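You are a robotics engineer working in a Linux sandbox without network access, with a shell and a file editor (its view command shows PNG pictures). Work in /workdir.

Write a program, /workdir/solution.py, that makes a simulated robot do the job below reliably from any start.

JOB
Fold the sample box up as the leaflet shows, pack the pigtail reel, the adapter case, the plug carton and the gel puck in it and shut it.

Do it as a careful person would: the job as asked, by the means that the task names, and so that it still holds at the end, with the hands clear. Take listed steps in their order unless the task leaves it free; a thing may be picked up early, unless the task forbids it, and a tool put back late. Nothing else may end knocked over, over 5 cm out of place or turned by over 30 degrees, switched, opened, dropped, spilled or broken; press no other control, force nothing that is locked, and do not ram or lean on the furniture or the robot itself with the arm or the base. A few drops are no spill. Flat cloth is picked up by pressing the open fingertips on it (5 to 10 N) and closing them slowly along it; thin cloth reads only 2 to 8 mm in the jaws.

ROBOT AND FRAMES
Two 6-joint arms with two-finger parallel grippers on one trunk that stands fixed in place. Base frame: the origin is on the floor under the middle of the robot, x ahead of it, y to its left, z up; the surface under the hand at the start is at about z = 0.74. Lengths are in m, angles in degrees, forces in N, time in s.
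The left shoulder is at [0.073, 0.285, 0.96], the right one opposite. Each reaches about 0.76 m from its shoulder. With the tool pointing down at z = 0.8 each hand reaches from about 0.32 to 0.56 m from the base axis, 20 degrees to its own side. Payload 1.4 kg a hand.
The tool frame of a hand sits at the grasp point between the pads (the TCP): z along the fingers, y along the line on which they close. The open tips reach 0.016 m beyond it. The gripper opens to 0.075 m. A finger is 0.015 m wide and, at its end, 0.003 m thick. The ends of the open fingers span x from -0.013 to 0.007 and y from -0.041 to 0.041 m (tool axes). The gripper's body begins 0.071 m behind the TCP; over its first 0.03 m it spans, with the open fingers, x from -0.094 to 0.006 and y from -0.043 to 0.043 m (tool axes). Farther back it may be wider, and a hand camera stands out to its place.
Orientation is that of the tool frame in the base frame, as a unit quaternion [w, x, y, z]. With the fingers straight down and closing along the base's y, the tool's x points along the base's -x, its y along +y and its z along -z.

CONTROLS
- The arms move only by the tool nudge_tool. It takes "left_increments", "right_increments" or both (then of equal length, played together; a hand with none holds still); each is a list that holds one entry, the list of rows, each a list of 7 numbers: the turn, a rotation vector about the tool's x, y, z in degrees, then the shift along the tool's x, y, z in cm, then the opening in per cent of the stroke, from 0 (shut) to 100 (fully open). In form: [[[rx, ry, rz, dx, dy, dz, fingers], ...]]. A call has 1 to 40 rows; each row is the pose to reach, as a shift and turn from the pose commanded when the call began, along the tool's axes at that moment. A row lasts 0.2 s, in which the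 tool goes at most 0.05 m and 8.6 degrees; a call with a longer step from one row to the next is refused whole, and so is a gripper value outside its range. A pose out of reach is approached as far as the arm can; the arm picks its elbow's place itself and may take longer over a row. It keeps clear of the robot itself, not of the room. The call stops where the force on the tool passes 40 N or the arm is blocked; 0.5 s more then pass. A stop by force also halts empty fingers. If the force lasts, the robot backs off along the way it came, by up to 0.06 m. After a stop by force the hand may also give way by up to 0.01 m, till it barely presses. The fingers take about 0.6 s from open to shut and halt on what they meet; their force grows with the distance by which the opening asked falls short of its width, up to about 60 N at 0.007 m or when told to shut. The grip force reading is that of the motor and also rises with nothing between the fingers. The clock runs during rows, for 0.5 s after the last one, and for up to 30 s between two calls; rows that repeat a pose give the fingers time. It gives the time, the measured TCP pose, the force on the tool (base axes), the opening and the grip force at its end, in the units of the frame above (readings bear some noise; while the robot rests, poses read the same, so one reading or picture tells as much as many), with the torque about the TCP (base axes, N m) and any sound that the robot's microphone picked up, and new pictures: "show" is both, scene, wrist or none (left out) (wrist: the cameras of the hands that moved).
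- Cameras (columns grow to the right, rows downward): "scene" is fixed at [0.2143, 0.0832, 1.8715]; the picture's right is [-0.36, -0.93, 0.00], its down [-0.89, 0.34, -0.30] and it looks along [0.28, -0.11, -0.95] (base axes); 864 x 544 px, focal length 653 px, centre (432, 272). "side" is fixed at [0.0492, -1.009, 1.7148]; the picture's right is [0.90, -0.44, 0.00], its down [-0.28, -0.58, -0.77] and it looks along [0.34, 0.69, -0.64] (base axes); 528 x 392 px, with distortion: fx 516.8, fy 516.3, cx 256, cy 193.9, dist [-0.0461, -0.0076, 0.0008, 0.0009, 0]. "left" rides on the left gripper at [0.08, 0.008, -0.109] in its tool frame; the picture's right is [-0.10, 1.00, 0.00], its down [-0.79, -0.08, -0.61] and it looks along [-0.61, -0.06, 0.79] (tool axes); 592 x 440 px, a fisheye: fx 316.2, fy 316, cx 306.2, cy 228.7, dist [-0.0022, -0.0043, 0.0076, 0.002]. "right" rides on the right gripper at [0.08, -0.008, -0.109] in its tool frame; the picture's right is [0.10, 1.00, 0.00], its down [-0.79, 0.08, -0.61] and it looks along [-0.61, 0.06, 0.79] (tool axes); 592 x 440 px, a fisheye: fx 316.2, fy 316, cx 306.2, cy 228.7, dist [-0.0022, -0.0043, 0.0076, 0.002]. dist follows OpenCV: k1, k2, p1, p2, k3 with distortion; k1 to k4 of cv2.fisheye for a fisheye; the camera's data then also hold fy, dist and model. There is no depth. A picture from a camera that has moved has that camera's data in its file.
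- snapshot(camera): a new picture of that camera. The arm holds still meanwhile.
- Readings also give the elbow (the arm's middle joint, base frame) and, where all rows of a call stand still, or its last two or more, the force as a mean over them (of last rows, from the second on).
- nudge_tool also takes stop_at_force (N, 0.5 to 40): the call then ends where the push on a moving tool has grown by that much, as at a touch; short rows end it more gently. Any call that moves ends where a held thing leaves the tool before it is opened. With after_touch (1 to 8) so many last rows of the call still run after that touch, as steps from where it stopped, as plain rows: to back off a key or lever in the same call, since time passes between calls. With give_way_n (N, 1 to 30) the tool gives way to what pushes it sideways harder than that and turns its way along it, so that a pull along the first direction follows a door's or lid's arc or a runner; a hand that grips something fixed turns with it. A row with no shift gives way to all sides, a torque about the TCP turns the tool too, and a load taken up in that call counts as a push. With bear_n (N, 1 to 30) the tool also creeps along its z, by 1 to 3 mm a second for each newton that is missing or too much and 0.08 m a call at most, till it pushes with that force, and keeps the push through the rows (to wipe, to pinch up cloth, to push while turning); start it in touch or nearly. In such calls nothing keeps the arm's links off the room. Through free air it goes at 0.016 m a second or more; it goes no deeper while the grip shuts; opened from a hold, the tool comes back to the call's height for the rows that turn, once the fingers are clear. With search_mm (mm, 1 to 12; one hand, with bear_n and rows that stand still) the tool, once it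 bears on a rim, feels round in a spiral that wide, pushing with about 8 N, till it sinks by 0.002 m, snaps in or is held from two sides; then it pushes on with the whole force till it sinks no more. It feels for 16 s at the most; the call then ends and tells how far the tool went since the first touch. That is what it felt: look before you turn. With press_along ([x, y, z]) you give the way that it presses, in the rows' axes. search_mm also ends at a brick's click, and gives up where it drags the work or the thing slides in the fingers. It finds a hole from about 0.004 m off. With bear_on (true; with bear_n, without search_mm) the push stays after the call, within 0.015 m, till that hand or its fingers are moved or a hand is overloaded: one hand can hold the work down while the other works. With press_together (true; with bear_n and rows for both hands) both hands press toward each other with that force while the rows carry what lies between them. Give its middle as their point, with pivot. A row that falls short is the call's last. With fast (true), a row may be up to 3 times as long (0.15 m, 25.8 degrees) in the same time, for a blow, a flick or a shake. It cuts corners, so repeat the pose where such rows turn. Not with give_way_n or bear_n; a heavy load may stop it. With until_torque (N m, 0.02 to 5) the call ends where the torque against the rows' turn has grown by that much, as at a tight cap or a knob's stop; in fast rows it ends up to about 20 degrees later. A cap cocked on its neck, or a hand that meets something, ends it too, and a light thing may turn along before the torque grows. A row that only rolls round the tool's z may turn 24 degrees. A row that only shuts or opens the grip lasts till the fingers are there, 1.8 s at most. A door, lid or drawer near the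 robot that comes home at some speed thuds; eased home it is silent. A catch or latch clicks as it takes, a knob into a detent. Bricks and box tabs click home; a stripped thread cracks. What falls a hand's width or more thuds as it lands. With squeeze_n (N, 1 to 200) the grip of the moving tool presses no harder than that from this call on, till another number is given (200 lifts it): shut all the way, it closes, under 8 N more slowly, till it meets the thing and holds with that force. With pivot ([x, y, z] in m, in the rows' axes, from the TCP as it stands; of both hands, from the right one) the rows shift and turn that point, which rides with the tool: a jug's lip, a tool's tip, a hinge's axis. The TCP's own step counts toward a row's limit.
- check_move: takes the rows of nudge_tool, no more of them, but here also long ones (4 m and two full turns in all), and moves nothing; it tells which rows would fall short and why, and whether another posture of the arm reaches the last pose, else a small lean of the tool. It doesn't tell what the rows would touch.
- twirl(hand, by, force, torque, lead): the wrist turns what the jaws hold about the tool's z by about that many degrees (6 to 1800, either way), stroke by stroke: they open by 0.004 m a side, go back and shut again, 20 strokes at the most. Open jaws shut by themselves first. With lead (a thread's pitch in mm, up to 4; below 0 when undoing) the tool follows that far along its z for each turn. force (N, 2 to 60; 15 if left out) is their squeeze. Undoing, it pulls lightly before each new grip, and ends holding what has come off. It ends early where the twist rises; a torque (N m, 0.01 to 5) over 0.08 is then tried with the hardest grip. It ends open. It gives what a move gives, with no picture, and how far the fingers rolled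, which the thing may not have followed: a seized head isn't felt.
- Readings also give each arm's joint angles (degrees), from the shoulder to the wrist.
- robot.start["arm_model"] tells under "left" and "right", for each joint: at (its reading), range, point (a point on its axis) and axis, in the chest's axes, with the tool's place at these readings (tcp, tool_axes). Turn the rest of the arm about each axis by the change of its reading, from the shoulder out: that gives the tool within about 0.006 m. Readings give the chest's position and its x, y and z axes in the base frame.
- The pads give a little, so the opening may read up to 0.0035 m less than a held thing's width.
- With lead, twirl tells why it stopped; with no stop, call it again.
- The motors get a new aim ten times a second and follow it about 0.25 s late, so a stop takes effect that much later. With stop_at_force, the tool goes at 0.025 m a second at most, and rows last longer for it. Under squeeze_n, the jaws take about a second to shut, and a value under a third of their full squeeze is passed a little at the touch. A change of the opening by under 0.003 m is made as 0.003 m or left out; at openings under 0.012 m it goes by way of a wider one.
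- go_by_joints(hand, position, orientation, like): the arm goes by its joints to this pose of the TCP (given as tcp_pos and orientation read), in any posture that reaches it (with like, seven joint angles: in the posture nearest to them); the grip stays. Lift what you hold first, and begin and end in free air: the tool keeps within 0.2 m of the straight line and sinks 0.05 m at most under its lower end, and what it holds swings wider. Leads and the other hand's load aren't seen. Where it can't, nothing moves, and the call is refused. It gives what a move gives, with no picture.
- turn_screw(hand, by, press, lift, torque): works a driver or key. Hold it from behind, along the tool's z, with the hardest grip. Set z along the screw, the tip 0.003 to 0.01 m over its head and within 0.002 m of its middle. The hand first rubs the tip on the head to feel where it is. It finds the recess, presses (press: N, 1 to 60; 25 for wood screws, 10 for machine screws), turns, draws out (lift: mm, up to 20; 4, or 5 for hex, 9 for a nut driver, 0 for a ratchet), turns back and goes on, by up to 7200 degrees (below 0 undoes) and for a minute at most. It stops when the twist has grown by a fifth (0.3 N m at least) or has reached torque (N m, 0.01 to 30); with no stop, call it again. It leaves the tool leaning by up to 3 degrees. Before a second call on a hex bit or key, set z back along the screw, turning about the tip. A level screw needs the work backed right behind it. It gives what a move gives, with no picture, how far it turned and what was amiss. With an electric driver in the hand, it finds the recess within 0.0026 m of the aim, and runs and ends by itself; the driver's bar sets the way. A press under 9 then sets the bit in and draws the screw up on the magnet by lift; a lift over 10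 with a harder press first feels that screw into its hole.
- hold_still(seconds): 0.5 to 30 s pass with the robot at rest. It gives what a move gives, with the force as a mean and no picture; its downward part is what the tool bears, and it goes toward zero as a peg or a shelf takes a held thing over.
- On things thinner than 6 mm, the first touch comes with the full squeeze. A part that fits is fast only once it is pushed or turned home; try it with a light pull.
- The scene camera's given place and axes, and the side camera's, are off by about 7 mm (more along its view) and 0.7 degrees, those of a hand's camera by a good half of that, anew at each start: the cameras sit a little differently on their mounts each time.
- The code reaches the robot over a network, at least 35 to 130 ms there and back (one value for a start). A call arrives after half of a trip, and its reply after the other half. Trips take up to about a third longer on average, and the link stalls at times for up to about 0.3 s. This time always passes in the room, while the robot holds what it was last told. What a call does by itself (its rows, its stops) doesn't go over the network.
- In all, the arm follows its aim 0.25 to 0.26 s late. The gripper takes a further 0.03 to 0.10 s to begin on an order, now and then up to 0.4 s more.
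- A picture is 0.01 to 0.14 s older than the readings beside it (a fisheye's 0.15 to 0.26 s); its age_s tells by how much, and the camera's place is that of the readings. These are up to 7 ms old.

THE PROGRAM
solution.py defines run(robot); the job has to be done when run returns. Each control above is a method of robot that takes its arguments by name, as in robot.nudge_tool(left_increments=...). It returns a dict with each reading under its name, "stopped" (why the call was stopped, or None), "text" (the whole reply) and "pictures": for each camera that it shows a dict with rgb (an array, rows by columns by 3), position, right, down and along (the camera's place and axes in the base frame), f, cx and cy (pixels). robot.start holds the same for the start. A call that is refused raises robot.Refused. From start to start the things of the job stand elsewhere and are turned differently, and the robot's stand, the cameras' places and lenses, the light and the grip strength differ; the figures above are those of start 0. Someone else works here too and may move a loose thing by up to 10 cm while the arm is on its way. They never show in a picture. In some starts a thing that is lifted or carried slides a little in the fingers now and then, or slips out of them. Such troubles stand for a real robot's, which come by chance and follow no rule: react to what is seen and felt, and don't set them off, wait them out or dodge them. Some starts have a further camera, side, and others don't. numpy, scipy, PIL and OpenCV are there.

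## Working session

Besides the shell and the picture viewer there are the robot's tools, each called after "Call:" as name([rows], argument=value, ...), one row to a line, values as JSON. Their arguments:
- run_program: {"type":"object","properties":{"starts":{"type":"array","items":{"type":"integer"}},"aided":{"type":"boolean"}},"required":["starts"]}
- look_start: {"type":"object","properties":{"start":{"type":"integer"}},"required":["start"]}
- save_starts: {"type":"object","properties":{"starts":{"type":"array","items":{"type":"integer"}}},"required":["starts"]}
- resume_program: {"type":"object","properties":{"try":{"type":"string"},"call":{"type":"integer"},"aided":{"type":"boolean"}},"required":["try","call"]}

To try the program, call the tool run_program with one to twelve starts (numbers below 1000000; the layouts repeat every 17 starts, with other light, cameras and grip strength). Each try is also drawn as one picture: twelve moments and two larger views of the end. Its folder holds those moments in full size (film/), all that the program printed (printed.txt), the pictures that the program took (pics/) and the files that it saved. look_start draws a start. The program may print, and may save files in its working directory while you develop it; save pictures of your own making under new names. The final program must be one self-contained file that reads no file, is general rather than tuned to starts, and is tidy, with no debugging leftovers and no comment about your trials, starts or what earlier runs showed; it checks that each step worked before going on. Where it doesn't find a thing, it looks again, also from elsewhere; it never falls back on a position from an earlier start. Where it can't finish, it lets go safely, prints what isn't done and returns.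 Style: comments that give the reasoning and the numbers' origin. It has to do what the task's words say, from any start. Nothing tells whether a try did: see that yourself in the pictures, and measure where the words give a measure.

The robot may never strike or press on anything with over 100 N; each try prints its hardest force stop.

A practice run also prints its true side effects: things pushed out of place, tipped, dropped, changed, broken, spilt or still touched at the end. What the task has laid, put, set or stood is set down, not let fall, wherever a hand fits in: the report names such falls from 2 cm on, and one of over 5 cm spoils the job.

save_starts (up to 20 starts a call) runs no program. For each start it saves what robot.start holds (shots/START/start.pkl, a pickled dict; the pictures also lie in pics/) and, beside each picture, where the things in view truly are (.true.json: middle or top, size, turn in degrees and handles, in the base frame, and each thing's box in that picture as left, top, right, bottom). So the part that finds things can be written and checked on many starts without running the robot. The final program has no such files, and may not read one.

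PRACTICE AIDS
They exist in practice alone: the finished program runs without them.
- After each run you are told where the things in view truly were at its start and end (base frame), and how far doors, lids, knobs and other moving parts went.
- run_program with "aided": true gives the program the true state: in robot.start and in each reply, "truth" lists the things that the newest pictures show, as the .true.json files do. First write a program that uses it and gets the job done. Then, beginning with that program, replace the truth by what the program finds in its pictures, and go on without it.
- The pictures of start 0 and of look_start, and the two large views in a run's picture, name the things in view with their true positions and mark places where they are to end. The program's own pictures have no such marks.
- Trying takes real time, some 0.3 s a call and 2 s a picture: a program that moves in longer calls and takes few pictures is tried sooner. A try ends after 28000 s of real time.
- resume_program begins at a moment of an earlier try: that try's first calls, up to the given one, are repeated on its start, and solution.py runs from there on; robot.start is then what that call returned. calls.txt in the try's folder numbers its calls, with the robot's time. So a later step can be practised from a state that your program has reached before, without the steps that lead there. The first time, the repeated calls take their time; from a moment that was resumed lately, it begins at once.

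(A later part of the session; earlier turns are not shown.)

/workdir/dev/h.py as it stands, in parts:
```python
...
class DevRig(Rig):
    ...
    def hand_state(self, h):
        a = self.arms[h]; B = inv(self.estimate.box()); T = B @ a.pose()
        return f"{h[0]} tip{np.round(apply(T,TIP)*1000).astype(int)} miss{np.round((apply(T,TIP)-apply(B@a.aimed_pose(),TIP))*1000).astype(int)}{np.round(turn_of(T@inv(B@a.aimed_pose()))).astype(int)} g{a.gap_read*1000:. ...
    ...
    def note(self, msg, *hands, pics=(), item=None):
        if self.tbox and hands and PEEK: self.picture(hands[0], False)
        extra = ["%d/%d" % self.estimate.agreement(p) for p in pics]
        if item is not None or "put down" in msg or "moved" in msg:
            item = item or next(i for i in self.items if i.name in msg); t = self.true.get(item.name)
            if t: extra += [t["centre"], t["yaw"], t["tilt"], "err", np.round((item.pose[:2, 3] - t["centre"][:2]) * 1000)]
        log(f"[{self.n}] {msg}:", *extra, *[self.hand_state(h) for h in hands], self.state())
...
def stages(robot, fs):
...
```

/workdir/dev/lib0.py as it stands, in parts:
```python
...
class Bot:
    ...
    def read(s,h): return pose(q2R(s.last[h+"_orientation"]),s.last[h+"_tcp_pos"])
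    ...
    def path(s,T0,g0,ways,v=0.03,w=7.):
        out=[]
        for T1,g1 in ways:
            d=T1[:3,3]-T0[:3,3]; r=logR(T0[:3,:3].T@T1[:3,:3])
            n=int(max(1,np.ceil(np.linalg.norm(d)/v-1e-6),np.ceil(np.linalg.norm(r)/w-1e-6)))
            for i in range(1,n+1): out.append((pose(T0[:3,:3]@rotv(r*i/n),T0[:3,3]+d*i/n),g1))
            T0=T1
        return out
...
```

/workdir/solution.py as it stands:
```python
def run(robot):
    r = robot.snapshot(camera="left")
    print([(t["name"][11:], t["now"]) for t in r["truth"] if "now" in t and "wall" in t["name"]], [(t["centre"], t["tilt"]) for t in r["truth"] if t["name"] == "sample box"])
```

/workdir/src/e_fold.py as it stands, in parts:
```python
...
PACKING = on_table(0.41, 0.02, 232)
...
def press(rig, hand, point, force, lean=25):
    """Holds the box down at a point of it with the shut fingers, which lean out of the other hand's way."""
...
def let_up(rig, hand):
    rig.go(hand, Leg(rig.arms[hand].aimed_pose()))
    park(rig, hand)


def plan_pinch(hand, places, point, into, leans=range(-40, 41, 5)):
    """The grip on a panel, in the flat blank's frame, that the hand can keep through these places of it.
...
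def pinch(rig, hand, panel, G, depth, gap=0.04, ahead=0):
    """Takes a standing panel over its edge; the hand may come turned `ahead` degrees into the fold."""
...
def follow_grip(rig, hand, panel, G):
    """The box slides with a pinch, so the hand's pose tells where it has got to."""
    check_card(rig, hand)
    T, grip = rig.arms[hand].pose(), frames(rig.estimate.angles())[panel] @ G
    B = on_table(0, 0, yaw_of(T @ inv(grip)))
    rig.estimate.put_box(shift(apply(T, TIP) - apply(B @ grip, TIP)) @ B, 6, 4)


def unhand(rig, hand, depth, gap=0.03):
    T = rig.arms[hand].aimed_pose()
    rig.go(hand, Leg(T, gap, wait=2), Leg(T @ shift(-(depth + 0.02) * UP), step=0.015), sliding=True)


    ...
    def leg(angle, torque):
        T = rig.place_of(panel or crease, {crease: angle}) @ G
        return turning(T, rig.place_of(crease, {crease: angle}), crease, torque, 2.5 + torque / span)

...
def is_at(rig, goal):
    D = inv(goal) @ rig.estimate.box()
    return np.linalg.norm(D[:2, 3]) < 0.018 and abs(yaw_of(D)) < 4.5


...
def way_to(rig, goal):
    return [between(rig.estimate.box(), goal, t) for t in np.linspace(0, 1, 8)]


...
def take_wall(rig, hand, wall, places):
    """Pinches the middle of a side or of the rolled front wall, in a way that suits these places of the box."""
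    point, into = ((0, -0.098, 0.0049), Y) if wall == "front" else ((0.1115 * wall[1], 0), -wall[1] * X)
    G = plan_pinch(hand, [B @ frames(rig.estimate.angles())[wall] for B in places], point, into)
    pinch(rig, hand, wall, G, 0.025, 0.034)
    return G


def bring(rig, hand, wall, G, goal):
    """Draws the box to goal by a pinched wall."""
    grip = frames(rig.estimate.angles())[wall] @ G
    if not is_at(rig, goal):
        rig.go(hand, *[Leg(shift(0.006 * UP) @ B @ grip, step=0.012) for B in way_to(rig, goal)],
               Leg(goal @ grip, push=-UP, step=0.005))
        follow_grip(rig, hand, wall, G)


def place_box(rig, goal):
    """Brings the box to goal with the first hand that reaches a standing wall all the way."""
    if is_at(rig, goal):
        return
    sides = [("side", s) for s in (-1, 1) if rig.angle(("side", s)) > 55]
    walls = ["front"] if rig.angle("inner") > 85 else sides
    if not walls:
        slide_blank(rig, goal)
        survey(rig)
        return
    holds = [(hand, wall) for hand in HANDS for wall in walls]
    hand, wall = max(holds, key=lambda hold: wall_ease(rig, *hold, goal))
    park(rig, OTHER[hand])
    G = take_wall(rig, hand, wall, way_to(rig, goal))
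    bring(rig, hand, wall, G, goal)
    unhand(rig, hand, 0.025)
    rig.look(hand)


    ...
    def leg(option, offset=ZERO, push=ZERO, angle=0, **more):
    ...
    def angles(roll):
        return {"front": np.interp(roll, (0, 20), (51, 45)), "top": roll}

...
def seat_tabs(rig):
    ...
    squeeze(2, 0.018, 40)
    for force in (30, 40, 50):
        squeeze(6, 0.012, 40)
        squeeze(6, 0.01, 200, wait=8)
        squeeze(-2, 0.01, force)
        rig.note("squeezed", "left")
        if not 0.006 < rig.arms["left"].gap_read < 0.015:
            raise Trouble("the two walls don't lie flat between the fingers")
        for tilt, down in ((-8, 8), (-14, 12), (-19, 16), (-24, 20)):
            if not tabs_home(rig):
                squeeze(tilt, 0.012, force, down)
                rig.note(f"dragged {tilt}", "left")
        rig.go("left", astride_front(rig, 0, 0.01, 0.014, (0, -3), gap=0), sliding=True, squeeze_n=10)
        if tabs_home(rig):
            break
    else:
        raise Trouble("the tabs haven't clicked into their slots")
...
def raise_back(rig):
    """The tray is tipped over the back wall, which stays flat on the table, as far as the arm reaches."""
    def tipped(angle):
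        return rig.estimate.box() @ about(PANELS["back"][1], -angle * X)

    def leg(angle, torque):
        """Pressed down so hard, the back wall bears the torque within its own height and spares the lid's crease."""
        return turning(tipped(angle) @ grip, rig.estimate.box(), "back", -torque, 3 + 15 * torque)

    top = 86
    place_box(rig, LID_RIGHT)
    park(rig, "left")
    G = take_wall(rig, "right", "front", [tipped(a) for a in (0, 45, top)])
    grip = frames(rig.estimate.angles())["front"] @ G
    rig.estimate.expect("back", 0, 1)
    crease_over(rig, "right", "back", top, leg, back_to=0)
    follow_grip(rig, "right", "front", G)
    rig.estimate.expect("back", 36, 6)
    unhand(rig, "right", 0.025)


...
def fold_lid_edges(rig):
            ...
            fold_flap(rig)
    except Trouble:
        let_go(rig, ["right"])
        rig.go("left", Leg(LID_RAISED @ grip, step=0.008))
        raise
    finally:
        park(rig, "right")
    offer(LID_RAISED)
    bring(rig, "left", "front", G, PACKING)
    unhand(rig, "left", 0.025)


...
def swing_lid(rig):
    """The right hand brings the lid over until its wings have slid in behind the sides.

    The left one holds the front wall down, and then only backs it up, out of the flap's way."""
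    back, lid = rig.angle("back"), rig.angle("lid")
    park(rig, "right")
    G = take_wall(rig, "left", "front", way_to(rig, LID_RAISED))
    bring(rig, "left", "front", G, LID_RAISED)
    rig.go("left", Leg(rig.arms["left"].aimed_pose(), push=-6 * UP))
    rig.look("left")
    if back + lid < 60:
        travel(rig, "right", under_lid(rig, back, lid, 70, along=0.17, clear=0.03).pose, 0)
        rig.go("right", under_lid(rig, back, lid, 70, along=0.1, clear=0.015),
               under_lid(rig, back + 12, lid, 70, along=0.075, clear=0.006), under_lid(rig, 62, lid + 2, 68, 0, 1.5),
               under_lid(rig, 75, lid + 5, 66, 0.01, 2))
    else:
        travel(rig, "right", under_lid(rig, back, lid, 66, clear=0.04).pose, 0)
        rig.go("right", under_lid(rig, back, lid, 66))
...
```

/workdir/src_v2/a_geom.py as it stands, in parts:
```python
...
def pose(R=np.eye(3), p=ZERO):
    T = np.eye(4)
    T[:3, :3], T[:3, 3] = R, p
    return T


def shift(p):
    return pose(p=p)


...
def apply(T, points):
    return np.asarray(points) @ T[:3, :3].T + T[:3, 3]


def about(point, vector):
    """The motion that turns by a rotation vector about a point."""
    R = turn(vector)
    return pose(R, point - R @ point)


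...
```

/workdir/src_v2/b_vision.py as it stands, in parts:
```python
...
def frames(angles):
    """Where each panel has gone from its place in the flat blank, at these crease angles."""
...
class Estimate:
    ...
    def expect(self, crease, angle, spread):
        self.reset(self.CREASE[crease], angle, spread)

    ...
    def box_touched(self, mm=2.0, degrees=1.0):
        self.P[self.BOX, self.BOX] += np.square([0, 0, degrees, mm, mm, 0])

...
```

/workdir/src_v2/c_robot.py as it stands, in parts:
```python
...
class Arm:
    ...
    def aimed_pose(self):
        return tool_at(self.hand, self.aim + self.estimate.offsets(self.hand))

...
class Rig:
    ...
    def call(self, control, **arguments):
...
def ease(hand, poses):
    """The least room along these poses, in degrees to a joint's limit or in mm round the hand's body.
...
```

```bash
cd /workdir && cp -r src src_v3 && python3 - <<'P'
import re
p='src/e_fold.py'; s=open(p).read()
s=s.replace('''    G = plan_pinch(hand, [B @ frames(rig.estimate.angles())[wall] for B in places], point, into)
    pinch(rig, hand, wall, G, 0.025, 0.034)
    return G
''','''    G = plan_pinch(hand, [B @ frames(rig.estimate.angles())[wall] for B in places], point, into)
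    pinch(rig, hand, wall, G, 0.025, 0.034)
    return G


def reseat_tabs(rig, hand):
    """A twist on the pinched front wall can lift its tabs out unheard, so that it springs open when let go.

    Hence the hand first rolls inward as in seat_tabs, which draws them home and does no harm if they are."""
    T, axis = rig.arms[hand].pose(), rig.estimate.box()[:3, 0]
    legs = [Leg(about(apply(T, TIP), tilt * axis) @ T, push=-down * UP, wait=3) for tilt, down in DRAW[:3]]
    rig.go(hand, *[leg for leg in legs if ease(hand, [leg.pose]) > 0], Leg(T, push=-3 * UP), sliding=True, squeeze_n=30)
    rig.note("reseated", hand)
''')
s=s.replace('''    bring(rig, hand, wall, G, goal)
    unhand(rig, hand, 0.025)
''','''    bring(rig, hand, wall, G, goal)
    if wall == "front":
        reseat_tabs(rig, hand)
    unhand(rig, hand, 0.025)
''')
s=s.replace('''    rig.estimate.expect("back", 36, 6)
    unhand(''','''    rig.estimate.expect("back", 36, 6)
    reseat_tabs(rig, "right")
    unhand(''')
s=s.replace('''    bring(rig, "left", "front", G, PACKING)
''','''    bring(rig, "left", "front", G, PACKING)
    reseat_tabs(rig, "left")
''')
s=s.replace("for tilt, down in ((-8, 8), (-14, 12), (-19, 16), (-24, 20)):","for tilt, down in DRAW:")
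s=s.replace('''def reseat_tabs(rig, hand):''','''# Rolls of the hand that pinches the front wall, with the pushes that keep the box from tipping over its back.
DRAW = ((-8, 8), (-14, 12), (-19, 16), (-24, 20))


def reseat_tabs(rig, hand):''')
open(p,'w').write(s)
P
cat > dev/pop.py <<'P'
def show(rig, what, h):
    rig.call("snapshot", camera=h); t = rig.true
    log(f"[{rig.n}] W {what} f{t.get('front',0):.1f} t{t.get('top',0):.1f} i{t.get('inner',0):.1f} tilt{rig.tbox['tilt']}", rig.hand_state(h), np.round(inv(rig.estimate.box())[:3, :3] @ rig.reply[h + '_wrist_torque'], 2))
_reseat = reseat_tabs
def reseat_tabs(rig, hand):
    show(rig, "before", hand)
    T, axis = rig.arms[hand].pose(), rig.estimate.box()[:3, 0]
    log("ease", [round(ease(hand, [about(apply(T, TIP), tilt * axis) @ T]), 1) for tilt, _ in DRAW])
    if os.path.exists("/workdir/pop.txt"):
        for tilt in (6, 12, 18, 24):
            rig.go(hand, Leg(about(apply(T, TIP), tilt * axis) @ T, push=-8 * UP, wait=3), sliding=True, squeeze_n=200); show(rig, f"pop {tilt}", hand)
            if rig.true["top"] < 72: break
        rig.go(hand, Leg(T, push=-1 * UP, wait=2), sliding=True); show(rig, "popped", hand)
    _reseat(rig, hand)
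    show(rig, "after", hand)
def run(robot): stages(robot, STAGES[:9])
P
./mk pop; echo "095_start210 front_rolled" > resume.txt; echo 1 > pop.txt; ls deep.txt 2>/dev/null
```

```text
(no output)
```

Call:
resume_program(try="095_start210", call=514, aided=true)

```text
start 210: the program ran to its end; ended at 873 s after 135 calls; force stops 0; side effects: none; picture: runs/104_start210/film.png
truly, at the start (base frame, m): sample box middle [0.4, 0.058, 0.741], turned -121.0 degrees; pigtail reel middle [0.659, 0.159, 0.75], turned -14.0 degrees; sample box inside top [0.401, 0.057, 0.743], turned -121.0 degrees; adapter case middle [0.545, -0.333, 0.75], turned -127.0 degrees; plug carton middle [0.336, 0.41, 0.749], turned 129.0 degrees; gel puck middle [0.447, -0.267, 0.749], turned 93.0 degrees; sample box wall top middle [0.293, 0.122, 0.741], turned to -0.0 degrees (shut 90.0, open 0.0); sample box front wall middle [0.315, 0.109, 0.741], turned to -0.0 degrees (shut 90.0, open 0.0); sample box inner wall middle [0.271, 0.136, 0.741], turned to -0.0 degrees (shut 90.0, open 0.0); sample box left front ear middle [0.372, 0.208, 0.741], turned to -0.0 degrees (shut 90.0, open 0.0); sample box right front ear middle [0.253, 0.013, 0.741], turned to -0.0 degrees (shut 90.0, open 0.0); sample box left side middle [0.459, 0.155, 0.741], turned to 0.0 degrees (shut 90.0, open 0.0); sample box right side middle [0.34, -0.04, 0.741], turned to 0.0 degrees (shut 90.0, open 0.0); sample box back wall middle [0.485, 0.006, 0.741], turned to -0.0 degrees (shut 90.0, open 0.0); sample box left back ear middle [0.543, 0.104, 0.741], turned to 0.0 degrees (shut 90.0, open 0.0); sample box right back ear middle [0.425, -0.091, 0.741], turned to 0.0 degrees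 (shut 90.0, open 0.0)
truly, at the end (base frame, m): sample box middle [0.409, 0.021, 0.741], turned -128.0 degrees; pigtail reel middle [0.461, 0.43, 0.75], turned 30.0 degrees; sample box inside top [0.41, 0.02, 0.743], turned -128.0 degrees; adapter case middle [0.356, -0.426, 0.75], turned 180.0 degrees; plug carton middle [0.363, 0.43, 0.749], turned 178.0 degrees; gel puck middle [0.456, -0.426, 0.749], turned 116.0 degrees; sample box right lid wing middle [0.49, -0.154, 0.816], turned to 86.6 degrees (shut 90.0, open 0.0); sample box left front ear middle [0.389, 0.116, 0.765], turned to 89.6 degrees (shut 90.0, open 0.0); sample box wall top middle [0.35, 0.066, 0.787], turned to 84.8 degrees (shut 90.0, open 0.0); sample box front wall middle [0.348, 0.068, 0.764], turned to 89.4 degrees (shut 90.0, open 0.0); sample box right back ear middle [0.428, -0.079, 0.764], turned to 82.8 degrees (shut 90.0, open 0.0); sample box inner wall middle [0.353, 0.063, 0.765], turned to 94.3 degrees (shut 90.0, open 0.0); sample box left side middle [0.465, 0.093, 0.764], turned to 88.9 degrees (shut 90.0, open 0.0); sample box right side middle [0.352, -0.052, 0.764], turned to 88.9 degrees (shut 90.0, open 0.0); sample box lid flap middle [0.599, -0.126, 0.854], turned to 57.1 degrees (shut 90.0, open 0.0); sample box lid middle [0.549, -0.088, 0.8], turned to -0.7 degrees (shut 90.0, open 0.0)
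truly, parts that move: sample box wall top turns from 90 (shut) to 0 (open) degrees: -0 at the start, -0.4 to 98.5 on the way, 84.8 at the end; sample box front wall turns from 90 (shut) to 0 (open) degrees: -0 at the start, -0 to 92.2 on the way, 89.4 at the end; sample box inner wall turns from 90 (shut) to 0 (open) degrees: -0 at the start, -0 to 109.2 on the way, 94.3 at the end; sample box left front ear turns from 90 (shut) to 0 (open) degrees: -0 at the start, -19.5 to 140.2 on the way, 89.6 at the end; sample box right front ear turns from 90 (shut) to 0 (open) degrees: -0 at the start, -15.5 to 140.4 on the way, 89.6 at the end; sample box left side turns from 90 (shut) to 0 (open) degrees: 0 at the start, 0 to 143.1 on the way, 88.9 at the end; sample box right side turns from 90 (shut) to 0 (open) degrees: 0 at the start, 0 to 141.7 on the way, 88.9 at the end; sample box back wall turns from 90 (shut) to 0 (open) degrees: -0 at the start, -4.6 to 82.5 on the way, 30.5 at the end
While folding the back wall up: a pose is out of the right hand's reach.
```

```bash
cd /workdir && grep -E " W |mark|ease|resea|!!|>>>" runs/104_start210/log.txt | cut -c1-220
```

```text
[532] W before f89.9 t82.3 i98.3 tilt0 r tip[  0 -73  18] miss[-1 -7 -5][-2 -1  0] g8.5/55 F[2 4 2] [-0.02 -0.19  0.11]
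ease [np.float64(44.9), np.float64(54.9), np.float64(62.9), np.float64(65.2)]
[534] W pop 6 f89.5 t82.0 i98.5 tilt3 r tip[ -2 -80  17] miss[-3 -7 -1][-2  0  0] g8.5/55 F[ 0  0 10] [-0.13 -0.26  0.11]
>>>>> While folding the back wall up: a pose is out of the right hand's reach.
=== mark back_up call 549 t=730
[629] W before f89.6 t81.0 i99.5 tilt0 l tip[  0 -73  25] miss[-2  0  3][0 1 0] g8.9/54 F[ 1 -2  5] [-0.13  0.1  -0.01]
ease [np.float64(27.5), np.float64(25.2), np.float64(17.1), np.float64(8.7)]
[631] W pop 6 f89.6 t81.0 i99.5 tilt5 l tip[ -1 -76  25] miss[-1 -2  0][-1  0  0] g8.9/55 F[0 0 7] [-0.08 -0.03  0.02]
[633] W pop 12 f89.6 t81.0 i99.5 tilt11 l tip[  0 -78  24] miss[ 0 -5 -1][-2  0  0] g8.9/55 F[0 1 8] [-0.08  0.05  0.  ]
[635] W pop 18 f89.6 t81.0 i99.5 tilt17 l tip[  0 -81  24] miss[ 0 -7 -1][-2  0  0] g8.9/55 F[-1 -1  9] [-0.08 -0.05  0.02]
[637] W pop 24 f89.6 t81.0 i99.5 tilt22 l tip[  0 -83  23] miss[ 0 -9 -2][-2  0  0] g8.9/55 F[-1  0  9] [-0.05 -0.02 -0.02]
[639] W popped f89.6 t81.0 i99.5 tilt1 l tip[ -1 -69  25] miss[-1  4  0][0 0 0] g8.9/55 F[-1 -2  1] [-0.02 -0.03  0.01]
[641] reseated: l tip[ -1 -71  23] miss[-1 -2 -2][-1  0  1] g9.2/27 F[0 2 2] box 0.409 0.021 1 y-128 t0 e[-1  1 -1]-1 top=86/79 inner=95/99
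[642] W after f89.5 t85.4 i95.1 tilt0 l tip[ -1 -71  23] miss[-1 -2 -2][-1  0  1] g9.2/27 F[0 2 2] [-0.12 -0.01  0.07]
=== mark edges_in call 649 t=873
```

```bash
cd /workdir && cat > dev/pop.py <<'P'
def show(rig, what, h):
    rig.call("snapshot", camera=h); t = rig.true
    log(f"[{rig.n}] W {what} f{t.get('front',0):.1f} t{t.get('top',0):.1f} i{t.get('inner',0):.1f} tilt{rig.tbox['tilt']}", rig.hand_state(h), np.round(inv(rig.estimate.box())[:3, :3] @ rig.reply[h + '_wrist_torque'], 2))
def popping(rig):
    hand = "left"
    press(rig, "right", (0, 0.06), 22, 35)
    take_wall(rig, "left", "front", [rig.estimate.box()])
    show(rig, "before", hand)
    T, axis = rig.arms[hand].pose(), rig.estimate.box()[:3, 0]
    for tilt in (4, 8, 12, 18, 24):
        rig.go(hand, Leg(about(apply(T, TIP), tilt * axis) @ T, push=-3 * UP, wait=3), sliding=True, squeeze_n=200); show(rig, f"pop {tilt}", hand)
        if rig.true["top"] < 71: break
    rig.go(hand, Leg(T, push=-1 * UP, wait=2), sliding=True); show(rig, "popped", hand)
    let_up(rig, "right"); show(rig, "let up", hand)
def resit(rig):
    reseat_tabs(rig, "left"); show(rig, "after", "left")
    unhand(rig, "left", 0.025); show(rig, "free", "left")
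def run(robot): stages(robot, STAGES[:7] + [("popped", popping), ("resit", resit)])
P
./mk pop; rm -f pop.txt
```

```text
(no output)
```

Call:
resume_program(try="095_start210", call=514, aided=true)

```text
start 210: the program ran to its end; ended at 724 s after 39 calls; force stops 0; side effects: none; picture: runs/105_start210/film.png
truly, at the start (base frame, m): sample box middle [0.4, 0.058, 0.741], turned -121.0 degrees; pigtail reel middle [0.659, 0.159, 0.75], turned -14.0 degrees; sample box inside top [0.401, 0.057, 0.743], turned -121.0 degrees; adapter case middle [0.545, -0.333, 0.75], turned -127.0 degrees; plug carton middle [0.336, 0.41, 0.749], turned 129.0 degrees; gel puck middle [0.447, -0.267, 0.749], turned 93.0 degrees; sample box wall top middle [0.293, 0.122, 0.741], turned to -0.0 degrees (shut 90.0, open 0.0); sample box front wall middle [0.315, 0.109, 0.741], turned to -0.0 degrees (shut 90.0, open 0.0); sample box inner wall middle [0.271, 0.136, 0.741], turned to -0.0 degrees (shut 90.0, open 0.0); sample box left front ear middle [0.372, 0.208, 0.741], turned to -0.0 degrees (shut 90.0, open 0.0); sample box right front ear middle [0.253, 0.013, 0.741], turned to -0.0 degrees (shut 90.0, open 0.0); sample box left side middle [0.459, 0.155, 0.741], turned to 0.0 degrees (shut 90.0, open 0.0); sample box right side middle [0.34, -0.04, 0.741], turned to 0.0 degrees (shut 90.0, open 0.0); sample box back wall middle [0.485, 0.006, 0.741], turned to -0.0 degrees (shut 90.0, open 0.0); sample box left back ear middle [0.543, 0.104, 0.741], turned to 0.0 degrees (shut 90.0, open 0.0); sample box right back ear middle [0.425, -0.091, 0.741], turned to 0.0 degrees (shut 90.0, open 0.0)
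truly, at the end (base frame, m): sample box middle [0.391, 0.032, 0.742], turned -180.0 degrees; pigtail reel middle [0.461, 0.43, 0.75], turned 30.0 degrees; sample box inside top [0.391, 0.03, 0.743], turned -180.0 degrees; adapter case middle [0.356, -0.426, 0.75], turned 180.0 degrees; plug carton middle [0.363, 0.43, 0.749], turned 178.0 degrees; gel puck middle [0.456, -0.426, 0.749], turned 116.0 degrees; sample box wall top middle [0.391, 0.105, 0.787], turned to 86.6 degrees (shut 90.0, open 0.0); sample box inner wall middle [0.391, 0.102, 0.765], turned to 92.5 degrees (shut 90.0, open 0.0); sample box front wall middle [0.391, 0.109, 0.764], turned to 89.3 degrees (shut 90.0, open 0.0); sample box right front ear middle [0.328, 0.105, 0.764], turned to 89.6 degrees (shut 90.0, open 0.0); sample box right side middle [0.299, 0.032, 0.764], turned to 89.0 degrees (shut 90.0, open 0.0); sample box left side middle [0.483, 0.032, 0.764], turned to 89.0 degrees (shut 90.0, open 0.0); sample box right back ear middle [0.324, -0.045, 0.764], turned to 81.6 degrees (shut 90.0, open 0.0); sample box left back ear middle [0.458, -0.045, 0.764], turned to 81.7 degrees (shut 90.0, open 0.0); sample box back wall middle [0.391, -0.067, 0.742], turned to -0.2 degrees (shut 90.0, open 0.0); sample box lid flap middle [0.391, -0.251, 0.742], turned to 0.4 degrees (shut 90.0, open 0.0)
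truly, parts that move: sample box wall top turns from 90 (shut) to 0 (open) degrees: -0 at the start, -0 to 87.5 on the way, 86.6 at the end; sample box front wall turns from 90 (shut) to 0 (open) degrees: -0 at the start, -0 to 89.7 on the way, 89.3 at the end; sample box inner wall turns from 90 (shut) to 0 (open) degrees: -0 at the start, -0 to 108.3 on the way, 92.5 at the end; sample box left front ear turns from 90 (shut) to 0 (open) degrees: -0 at the start, -0 to -0 on the way, -0 at the end; sample box right front ear turns from 90 (shut) to 0 (open) degrees: -0 at the start, -0 to 89.6 on the way, 89.6 at the end; sample box left side turns from 90 (shut) to 0 (open) degrees: 0 at the start, 0 to 89 on the way, 89 at the end; sample box right side turns from 90 (shut) to 0 (open) degrees: 0 at the start, 0 to 89 on the way, 89 at the end; sample box back wall turns from 90 (shut) to 0 (open) degrees: -0 at the start, -0.9 to -0 on the way, -0.2 at the end
```

```bash
cd /workdir && grep -E " W |mark|ease|resea|!!|>>>|Error|Trouble" runs/105_start210/log.txt | cut -c1-220
```

```text
[535] W before f89.5 t81.2 i99.3 tilt0 l tip[ -3 -73  26] miss[-3  1  3][0 0 0] g8.9/55 F[ 1 -1  3] [-0.28 -0.11 -0.11]
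[537] W pop 4 f89.5 t79.4 i101.0 tilt0 l tip[ -4 -73  27] miss[0 0 0][-2  0  0] g9.2/54 F[-2  5  2] [-1.   -0.48 -0.08]
[539] W pop 8 f89.5 t76.5 i102.4 tilt0 l tip[ -4 -73  27] miss[-1  0  1][-2  1  0] g10.4/55 F[-2  5  2] [-1.15 -0.32 -0.1 ]
[541] W pop 12 f89.7 t70.3 i108.3 tilt0 l tip[ -4 -72  27] miss[-1  0  1][-3  1  0] g11.5/55 F[-2  5  3] [-1.18  0.13 -0.01]
[542] !! None ['heard: click, click']
[543] W popped f89.5 t82.1 i98.4 tilt0 l tip[ -3 -74  26] miss[ 0 -1  0][0 0 0] g8.9/56 F[3 1 1] [-0.12  0.15 -0.08]
[546] W let up f89.5 t82.3 i98.2 tilt0 l tip[ -3 -74  26] miss[ 0 -1  0][0 0 0] g8.9/55 F[ 2 -2  0] [-0.01  0.09 -0.05]
=== mark popped call 547 t=716
[549] reseated: l tip[ -8 -72  25] miss[-4  2 -2][0 1 0] g9.2/27 F[-2  2  2] box 0.391 0.032 1 y-180 t1 e[-4  0 -1]-0 top=88/81 inner=93/98
[550] W after f89.5 t87.5 i93.1 tilt1 l tip[ -8 -72  25] miss[-4  2 -2][0 1 0] g9.2/27 F[-2  2  2] [-0.09 -0.04  0.07]
[552] W free f89.3 t86.6 i92.5 tilt0 l tip[ -4 -73  71] miss[0 2 0][1 0 0] g30.0/0 F[ 0  1 -1] [-0.04  0.04  0.04]
=== mark resit call 553 t=724
```

```bash
cd /workdir && python3 - <<'P'
p='dev/pop.py'; s=open(p).read()
s=s.replace('''    rig.go(hand, Leg(T, push=-1 * UP, wait=2), sliding=True); show(rig, "popped", hand)
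''','''    rig.go(hand, Leg(rig.arms[hand].aimed_pose(), 0.024, wait=3), sliding=True); show(rig, "opened", hand)
    rig.go(hand, Leg(T, wait=2), sliding=True); show(rig, "back", hand)
    rig.go(hand, Leg(T, 0, wait=5), sliding=True); show(rig, "popped", hand)
''')
open(p,'w').write(s)
P
./mk pop
```

```text
(no output)
```

Call:
resume_program(try="095_start210", call=514, aided=true)

```text
start 210: the program ran to its end; ended at 726 s after 42 calls; force stops 0; side effects: none; picture: runs/106_start210/film.png
truly, at the start (base frame, m): sample box middle [0.4, 0.058, 0.741], turned -121.0 degrees; pigtail reel middle [0.659, 0.159, 0.75], turned -14.0 degrees; sample box inside top [0.401, 0.057, 0.743], turned -121.0 degrees; adapter case middle [0.545, -0.333, 0.75], turned -127.0 degrees; plug carton middle [0.336, 0.41, 0.749], turned 129.0 degrees; gel puck middle [0.447, -0.267, 0.749], turned 93.0 degrees; sample box wall top middle [0.293, 0.122, 0.741], turned to -0.0 degrees (shut 90.0, open 0.0); sample box front wall middle [0.315, 0.109, 0.741], turned to -0.0 degrees (shut 90.0, open 0.0); sample box inner wall middle [0.271, 0.136, 0.741], turned to -0.0 degrees (shut 90.0, open 0.0); sample box left front ear middle [0.372, 0.208, 0.741], turned to -0.0 degrees (shut 90.0, open 0.0); sample box right front ear middle [0.253, 0.013, 0.741], turned to -0.0 degrees (shut 90.0, open 0.0); sample box left side middle [0.459, 0.155, 0.741], turned to 0.0 degrees (shut 90.0, open 0.0); sample box right side middle [0.34, -0.04, 0.741], turned to 0.0 degrees (shut 90.0, open 0.0); sample box back wall middle [0.485, 0.006, 0.741], turned to -0.0 degrees (shut 90.0, open 0.0); sample box left back ear middle [0.543, 0.104, 0.741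], turned to 0.0 degrees (shut 90.0, open 0.0); sample box right back ear middle [0.425, -0.091, 0.741], turned to 0.0 degrees (shut 90.0, open 0.0)
truly, at the end (base frame, m): sample box middle [0.39, 0.037, 0.742], turned -180.0 degrees; pigtail reel middle [0.461, 0.43, 0.75], turned 30.0 degrees; sample box inside top [0.39, 0.035, 0.743], turned -180.0 degrees; adapter case middle [0.356, -0.426, 0.75], turned 180.0 degrees; plug carton middle [0.363, 0.43, 0.749], turned 178.0 degrees; gel puck middle [0.456, -0.426, 0.749], turned 116.0 degrees; sample box wall top middle [0.389, 0.11, 0.787], turned to 79.2 degrees (shut 90.0, open 0.0); sample box inner wall middle [0.389, 0.106, 0.766], turned to 99.7 degrees (shut 90.0, open 0.0); sample box front wall middle [0.389, 0.113, 0.764], turned to 89.5 degrees (shut 90.0, open 0.0); sample box right front ear middle [0.326, 0.11, 0.765], turned to 89.6 degrees (shut 90.0, open 0.0); sample box right side middle [0.298, 0.036, 0.764], turned to 88.8 degrees (shut 90.0, open 0.0); sample box left side middle [0.482, 0.037, 0.764], turned to 88.8 degrees (shut 90.0, open 0.0); sample box right back ear middle [0.323, -0.04, 0.765], turned to 81.5 degrees (shut 90.0, open 0.0); sample box left back ear middle [0.457, -0.04, 0.765], turned to 81.3 degrees (shut 90.0, open 0.0); sample box back wall middle [0.39, -0.063, 0.742], turned to -0.1 degrees (shut 90.0, open 0.0); sample box lid flap middle [0.39, -0.246, 0.742], turned to 0.4 degrees (shut 90.0, open 0.0)
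truly, parts that move: sample box wall top turns from 90 (shut) to 0 (open) degrees: -0 at the start, -0 to 81.6 on the way, 79.2 at the end; sample box front wall turns from 90 (shut) to 0 (open) degrees: -0 at the start, -0 to 90.5 on the way, 89.5 at the end; sample box inner wall turns from 90 (shut) to 0 (open) degrees: -0 at the start, -0 to 109.7 on the way, 99.7 at the end; sample box left front ear turns from 90 (shut) to 0 (open) degrees: -0 at the start, -0 to -0 on the way, -0 at the end; sample box right front ear turns from 90 (shut) to 0 (open) degrees: -0 at the start, -0 to 90.9 on the way, 89.6 at the end; sample box left side turns from 90 (shut) to 0 (open) degrees: 0 at the start, 0 to 88.9 on the way, 88.8 at the end; sample box right side turns from 90 (shut) to 0 (open) degrees: 0 at the start, 0 to 88.9 on the way, 88.8 at the end; sample box back wall turns from 90 (shut) to 0 (open) degrees: -0 at the start, -1 to 0.1 on the way, -0.1 at the end
```

```bash
cd /workdir && grep -E " W |mark|ease|resea|!!|>>>|Error|Trouble" runs/106_start210/log.txt | cut -c1-220
```

```text
[532] W before f89.5 t81.6 i98.9 tilt0 l tip[ -1 -73  25] miss[-1  1  2][0 0 0] g8.9/54 F[1 0 4] [-0.18  0.05 -0.02]
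[534] W pop 4 f89.5 t79.8 i100.6 tilt0 l tip[ -1 -73  26] miss[0 0 1][-2  0  0] g9.2/55 F[-4  5  3] [-1.04 -0.53 -0.06]
[536] W pop 8 f89.5 t75.7 i103.2 tilt0 l tip[ -1 -72  26] miss[0 1 1][-2  1  0] g10.4/55 F[-5  5  3] [-1.25 -0.61 -0.14]
[538] W pop 12 f89.6 t72.6 i106.0 tilt0 l tip[ -2 -72  26] miss[-1  1  1][-3  1  0] g11.5/56 F[-1  5  4] [-1.36 -0.1  -0.03]
[540] W pop 18 f88.8 t66.4 i102.4 tilt0 l tip[ -2 -72  27] miss[-1  1  2][-3  1  0] g13.3/55 F[0 3 4] [-1.14  0.39  0.08]
[542] W opened f85.7 t66.1 i76.7 tilt0 l tip[ -1 -69  29] miss[0 4 4][1 0 0] g23.7/1 F[-1  0  0] [-0.01 -0.    0.02]
[544] W back f85.8 t68.0 i75.6 tilt0 l tip[ -1 -69  31] miss[0 4 6][2 0 0] g24.1/1 F[2 0 1] [ 0.07 -0.04 -0.04]
[546] W popped f90.5 t70.9 i100.4 tilt0 l tip[ -1 -71  30] miss[0 2 6][1 0 0] g10.7/55 F[ 2 -2  1] [ 0.41  0.14 -0.08]
[549] W let up f89.9 t70.3 i109.7 tilt1 l tip[ -1 -73  30] miss[0 0 5][0 0 1] g8.5/55 F[ 2 -1  1] [-0.03 -0.14 -0.01]
=== mark popped call 550 t=718
[551] !! None ['heard: click, click']
[552] reseated: l tip[ -5 -72  31] miss[-4  1  1][0 1 0] g8.9/27 F[-3  1  3] box 0.390 0.031 2 y180 t1 e[-3  1 -2]-0 top=79/81 inner=101/98
[553] W after f89.6 t79.3 i101.1 tilt1 l tip[ -5 -72  31] miss[-4  1  1][0 1 0] g8.9/27 F[-3  1  3] [-0.12 -0.14  0.01]
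[555] W free f89.5 t79.2 i99.7 tilt0 l tip[ -1 -70  76] miss[0 3 0][1 0 0] g30.0/0 F[-1 -1 -1] [-0.04  0.03 -0.02]
=== mark resit call 556 t=726
```

```bash
cd /workdir && python3 - <<'P'
p='src/e_fold.py'; s=open(p).read()
a=s.index('# Rolls of the hand that pinches the front wall'); b=s.index('def place_box')
s=s[:a]+'''# Rolls of the hand that pinches the front wall, with the pushes that keep the box from tipping over its back.
DRAW = ((-8, 8), (-14, 12), (-19, 16), (-24, 20))


def reseat_tabs(rig, hand):
    """Handling can lift the front wall's tabs out unheard, and the wall then springs open when it is let go.

    So the hand first draws them home as in seat_tabs, and rolls back with a grip that lets the pads slip."""
    T, axis = rig.arms[hand].pose(), rig.estimate.box()[:3, 0]
    legs = [Leg(about(apply(T, TIP), tilt * axis) @ T, push=-down * UP, wait=3) for tilt, down in DRAW[:3]]
    rig.go(hand, Leg(T), *[leg for leg in legs if ease(hand, [leg.pose]) > 0], sliding=True, squeeze_n=30)
    rig.go(hand, Leg(T, push=-3 * UP), sliding=True, squeeze_n=10)
    rig.note("reseated", hand)
    rig.estimate.box_touched(3, 1)


def bring(rig, hand, wall, G, goal):
    """Draws the box to goal by a pinched wall."""
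    grip = frames(rig.estimate.angles())[wall] @ G
    if not is_at(rig, goal):
        rig.go(hand, *[Leg(shift(0.006 * UP) @ B @ grip, step=0.012) for B in way_to(rig, goal)],
               Leg(goal @ grip, push=-UP, step=0.005))
        follow_grip(rig, hand, wall, G)
    if wall == "front":
        reseat_tabs(rig, hand)


'''+s[b:]
s=s.replace('''    if wall == "front":
        reseat_tabs(rig, hand)
    unhand(rig, hand, 0.025)
''','''    unhand(rig, hand, 0.025)
''')
s=s.replace('''    bring(rig, "left", "front", G, PACKING)
    reseat_tabs(rig, "left")
''','''    bring(rig, "left", "front", G, PACKING)
''')
s=s.replace('''    rig.go("left", Leg(rig.arms["left"].aimed_pose(), push=-6 * UP))
''','''    rig.go("left", Leg(rig.arms["left"].aimed_pose(), push=-6 * UP), squeeze_n=200)
''')
open(p,'w').write(s)
P
diff src_v3/e_fold.py src/e_fold.py; cat src/d_items.py
```

```text
212a213,228
> # Rolls of the hand that pinches the front wall, with the pushes that keep the box from tipping over its back.
> DRAW = ((-8, 8), (-14, 12), (-19, 16), (-24, 20))
> 
> 
> def reseat_tabs(rig, hand):
>     """Handling can lift the front wall's tabs out unheard, and the wall then springs open when it is let go.
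> 
>     So the hand first draws them home as in seat_tabs, and rolls back with a grip that lets the pads slip."""
>     T, axis = rig.arms[hand].pose(), rig.estimate.box()[:3, 0]
>     legs = [Leg(about(apply(T, TIP), tilt * axis) @ T, push=-down * UP, wait=3) for tilt, down in DRAW[:3]]
>     rig.go(hand, Leg(T), *[leg for leg in legs if ease(hand, [leg.pose]) > 0], sliding=True, squeeze_n=30)
>     rig.go(hand, Leg(T, push=-3 * UP), sliding=True, squeeze_n=10)
>     rig.note("reseated", hand)
>     rig.estimate.box_touched(3, 1)
> 
> 
219a236,237
>     if wall == "front":
>         reseat_tabs(rig, hand)
560c578
<         for tilt, down in ((-8, 8), (-14, 12), (-19, 16), (-24, 20)):
---
>         for tilt, down in DRAW:
594a613
>     reseat_tabs(rig, "right")
733c752
<     rig.go("left", Leg(rig.arms["left"].aimed_pose(), push=-6 * UP))
---
>     rig.go("left", Leg(rig.arms["left"].aimed_pose(), push=-6 * UP), squeeze_n=200)


# ---------------------------------------------------------------- the four items

GENTLE = 8  # N: holds these light things and doesn't dent the carton
STACKED = TABLE + CARD + 0.02  # the level of an item that has slipped and fallen on a packed one
# Two rows in the box, with room for the fingers round each item and for the lid's wings and flap at the walls.
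PLACES = {"adapter case": (-0.036, -0.026), "pigtail reel": (0.042, -0.025),
          "plug carton": (0.032, 0.034), "gel puck": (-0.042, 0.032)}


def own_hand(item):
    return "left" if item.pose[1, 3] > 0 else "right"


def spot(rig, items):
    """Looks for the items in one view after another, until all are found."""
    for item in items:
        item.pose = None
    for pic in views(rig):
        for item in items:
            if item.pose is None:
                item.pose = find_item(pic, rig.estimate.camera(pic), item)
        if all(item.pose is not None for item in items):
            return
    raise Trouble(" and ".join(f"the {item.name}" for item in items if item.pose is None) + " can't be found")


def obstacles(rig, but):
    """Points on the box and on the other items."""
    others = [apply(item.pose, item.corners) for item in rig.items if item is not but and item.pose is not None]
    return np.concatenate([rig.estimate.rim(), *others])


def room(points, place):
    return np.linalg.norm(points[:, :2] - place[:2], axis=1).min()


def plan_grasp(rig, hand, item, goal):
    """A grip across the item's width, in its own frame, that suits both where it lies and goal(grip)."""
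    def grip(option):
        yaw, lean, tilt = option
        R = turn(yaw * UP) @ turn(lean * Y) @ turn(tilt * X)
        return tool(-R[:, 2], R[:, 0], (0.005 + 0.006 * sin(abs(lean)) + item.width / 2 * sin(abs(tilt))) * UP)

    def cost(option):
        clear = min(room(others, apply(item.pose @ grip(option), finger(s, opening(item)))) for s in (-1, 1))
        return abs(option[1]) / 6 + abs(option[2]) + max(0, 0.025 - clear) * 1000

    def poses(option):
        G = grip(option)
        return [shift(height * UP) @ T for T in (item.pose @ G, goal(G) @ G) for height in (0, 0.055)]

    others = obstacles(rig, item)
    others = others[(others[:, 2] > TABLE + 0.008) | (others[:, 2] == others[:, 2].max())]
    yaws, tilts = (range(0, 360, 30), [0]) if item.round else ((0, 180), (0, -5, 5, -10, 10))
    return grip(easiest(hand, [(y, a, t) for y in yaws for a in range(-48, 49, 6) for t in tilts], poses, cost))


def opening(item):
    return min(STROKE, item.width + 0.026)


def check_hold(rig, hand, item):
    """The pads give, so the jaws read up to 3.5 mm less than the width."""
    if not -0.006 < rig.arms[hand].gap_read - item.width < 0.004:
        raise Trouble(f"the {item.name} isn't in the jaws")


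def hover(rig, hand, item, goal):
    """Brings the open hand over the item as its camera now sees it; gives the grip in the item's frame."""
    arm, G = rig.arms[hand], plan_grasp(rig, hand, item, goal)
    travel(rig, hand, shift(0.045 * UP) @ item.pose @ G, opening(item))
    for _ in range(5):
        pic = rig.picture(hand)
        T = find_item(pic, rig.estimate.camera(pic), item)
        if T is None and item.pose[2, 3] == STACKED:
            break  # its outline doesn't show against the one beneath, so the view from above has to do
        if T is None:
            raise Trouble(f"the {item.name} is no longer where it was")
        yaw = yaw_of(item.pose) + (0 if item.round else wrap(yaw_of(T) - yaw_of(item.pose), 180))
        before, item.pose = item.pose, pose(turn(yaw * UP), T[:3, 3])
        if np.linalg.norm(before[:3, 3] - T[:3, 3]) > 0.03 or abs(yaw - yaw_of(before)) > 15:
            rig.note(f"{item.name} has moved", hand)
            G = plan_grasp(rig, hand, item, goal)
            travel(rig, hand, shift(0.045 * UP) @ item.pose @ G)
            continue
        above = shift(0.03 * UP) @ item.pose @ G
        if np.linalg.norm(apply(above, TIP) - apply(arm.pose(), TIP)) < 0.003:
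            break
        arm.trim()
        rig.go(hand, Leg(above))
    return G


def pick(rig, hand, item, goal):
    G = hover(rig, hand, item, goal)
    rig.go(hand, Leg(item.pose @ G, step=0.008), Leg(item.pose @ G, 0, wait=7), squeeze_n=GENTLE)
    check_hold(rig, hand, item)
    item.lifted = True
    return G


def carry(rig, hand, item, G, goal):
    """Takes the held item to a point over goal and gives its height there.

    It goes as low as the things on the way allow, round the raised lid rather than over it. The item
    and the flared fingers fit into a cone of 45 degrees with a flat end of 0.07 m radius."""
    def place(t, bow):
        R = (tool_at(hand, (1 - t) * first + t * last) @ inv(G))[:3, :3]
        foot = (1 - t) * (start @ inv(G))[:3, 3] + t * goal[:3, 3] - bow * sin(180 * t) * X
        beyond = np.maximum(0, np.linalg.norm(tops[:, :2] - foot[:2], axis=1) - 0.07)
        return pose(R, [*foot[:2], max(TABLE + 0.016, np.max(tops[:, 2] + 0.014 - beyond))])

    def merit(way):
        """Of ways that are as high, the first and straightest one wins."""
        return min(6, round(ease(hand, [P @ G for P in way]))) - round(100 * max(P[2, 3] for P in way))

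    start, tops = rig.arms[hand].aimed_pose(), obstacles(rig, item)
    first, last = joints(hand, start)[0], joints(hand, shift(0.03 * UP) @ goal @ G)[0]
    way = max(([place(t, bow) for t in np.linspace(0, 1, 21)] for bow in (0, 0.04, 0.08, 0.12)), key=merit)
    rig.go(hand, Leg(way[0] @ G, step=0.008), *[Leg(P @ G) for P in way[1:]])
    check_hold(rig, hand, item)
    return way[-1][2, 3] - goal[2, 3]


def set_down(rig, hand, item, G, goal):
    T = goal @ G
    rig.go(hand, Leg(shift(0.008 * UP) @ T, step=0.012), Leg(T, push=-2 * UP, step=0.005, wait=1))
    check_hold(rig, hand, item)
    rig.go(hand, Leg(T, item.width + 0.01, wait=3), Leg(shift(0.06 * UP) @ T, step=0.012), sliding=True)
    item.pose, item.lifted = goal, False
    rig.note(f"{item.name} put down", hand)


def is_aside(item):
    """Beyond the blank's sweep, and where a hand reaches straight down."""
    x, y = item.pose[:2, 3]
    return abs(y) > 0.39 and 0.28 < x < 0.52


def set_aside(rig, item, mat):
    """Moves an item out of the way of the folding, to a place well on the mat that its hand reaches with ease."""
    hand, others = own_hand(item), obstacles(rig, item)

    def badness(place):
        lack = max(0, 0.065 - room(others, place), 0.06 - cv2.pointPolygonTest(mat, tuple(place), True))
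        return 20 * lack + abs(place[0] - 0.36) + 2 * abs(abs(place[1]) - 0.43)

    places = [np.array([x, y * SIDE[hand]]) for x in np.arange(0.3, 0.51, 0.01) for y in np.arange(0.4, 0.481, 0.01)]
    place = min(places, key=badness)

    def goal(G):
        """The item turned so that the hand's camera comes to face the robot."""
        return on_table(*place, 180 - yaw_of(G))

    G = pick(rig, hand, item, goal)
    carry(rig, hand, item, G, goal(G))
    set_down(rig, hand, item, G, goal(G))


def overlap(rig, item, P, scale=1.0):
    """The area (mm2) that the item, at P in the box, shares with the packed ones, all grown by a scale."""
    def footprint(thing, P):
        return cv2.convexHull(np.float32(1000 * apply(P, thing.corners * scale)[:, :2]))

    return sum(cv2.intersectConvexConvex(footprint(item, P), footprint(other, other.packed))[0]
               for other in rig.items if other is not item and other.packed is not None)


def judge(rig, item):
    """Counts an item as packed if it lies on no other one, and clear of where the wings and the flap come down."""
    P, item.packed = inv(rig.estimate.box()) @ item.pose, None
    x, y, _ = apply(P, item.corners).T
    if overlap(rig, item, P) > 150:
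        item.pose[2, 3] = STACKED
    elif abs(x).max() < 0.083 and y.min() > -0.064 and y.max() < 0.076:
        item.packed = P


def free_place(rig, item):
    """The item's own place in the box, or a mirror image of it where something else has come to lie there."""
    x, y = PLACES[item.name]
    places = [shift([a * x, b * y, CARD]) for a, b in ((1, 1), (-1, 1), (1, -1), (-1, -1))]
    return min(places, key=lambda P: overlap(rig, item, P, 1.15))


def pack(rig, item):
    hand, place = own_hand(item), free_place(rig, item)
    park(rig, OTHER[hand])

    def in_place(G):
        """Of the turns that look alike, the one that leaves the hand's camera most towards its shoulder."""
        P = rig.estimate.box() @ place
        turns = [pose(turn(yaw * UP)) for yaw in range(0, 360, 30 if item.round else 180)]
        return place @ max(turns, key=lambda R: (P @ R @ G)[:3, 0] @ (shoulder(hand) - P[:3, 3]))

    G = pick(rig, hand, item, lambda G: rig.estimate.box() @ in_place(G))
    P, origin = in_place(G), item.pose
    height = carry(rig, hand, item, G, rig.estimate.box() @ P)
    try:
        home_in(rig, hand, lambda: shift(height * UP) @ rig.estimate.box() @ P @ G, 0.003)
    except Trouble:
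        # The box isn't where it was, so the item goes back to where it came from, well above wherever the box is.
        check_hold(rig, hand, item)
        travel(rig, hand, shift(0.03 * UP) @ origin @ G)
        set_down(rig, hand, item, G, origin)
        raise
    set_down(rig, hand, item, G, rig.estimate.box() @ P)
    item.packed = P


def all_packed(rig):
    """Judges the items that the pictures show, the last packed first, since that one would lie on top.

    The walls hide much from afar, so where an item doesn't show or raises a doubt, a hand takes a close look."""
    pics = survey(rig)
    for item in reversed(rig.items):
        found = (find_item(pic, rig.estimate.camera(pic), item) for pic in pics)
        T = next((T for T in found if T is not None), None)
        if T is None:
            item.pose, item.packed = rig.estimate.box() @ item.packed, None
        else:
            item.pose = T
            judge(rig, item)
        rig.note(f"{item.name} seen {T is not None} packed {item.packed is not None}", item=item)
        if item.packed is None:
            hand = own_hand(item)
            hover(rig, hand, item, lambda G: item.pose)
            judge(rig, item)
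            rig.note(f"{item.name} from close by packed {item.packed is not None}", item=item)
            park(rig, hand)
    return all(item.packed is not None for item in rig.items)
```

```bash
cd /workdir && ./mkfinal && cp solution.py final_v4.py && rm -rf src_v4 && cp -r src src_v4
```

```text
2243 solution.py
undefined []
```

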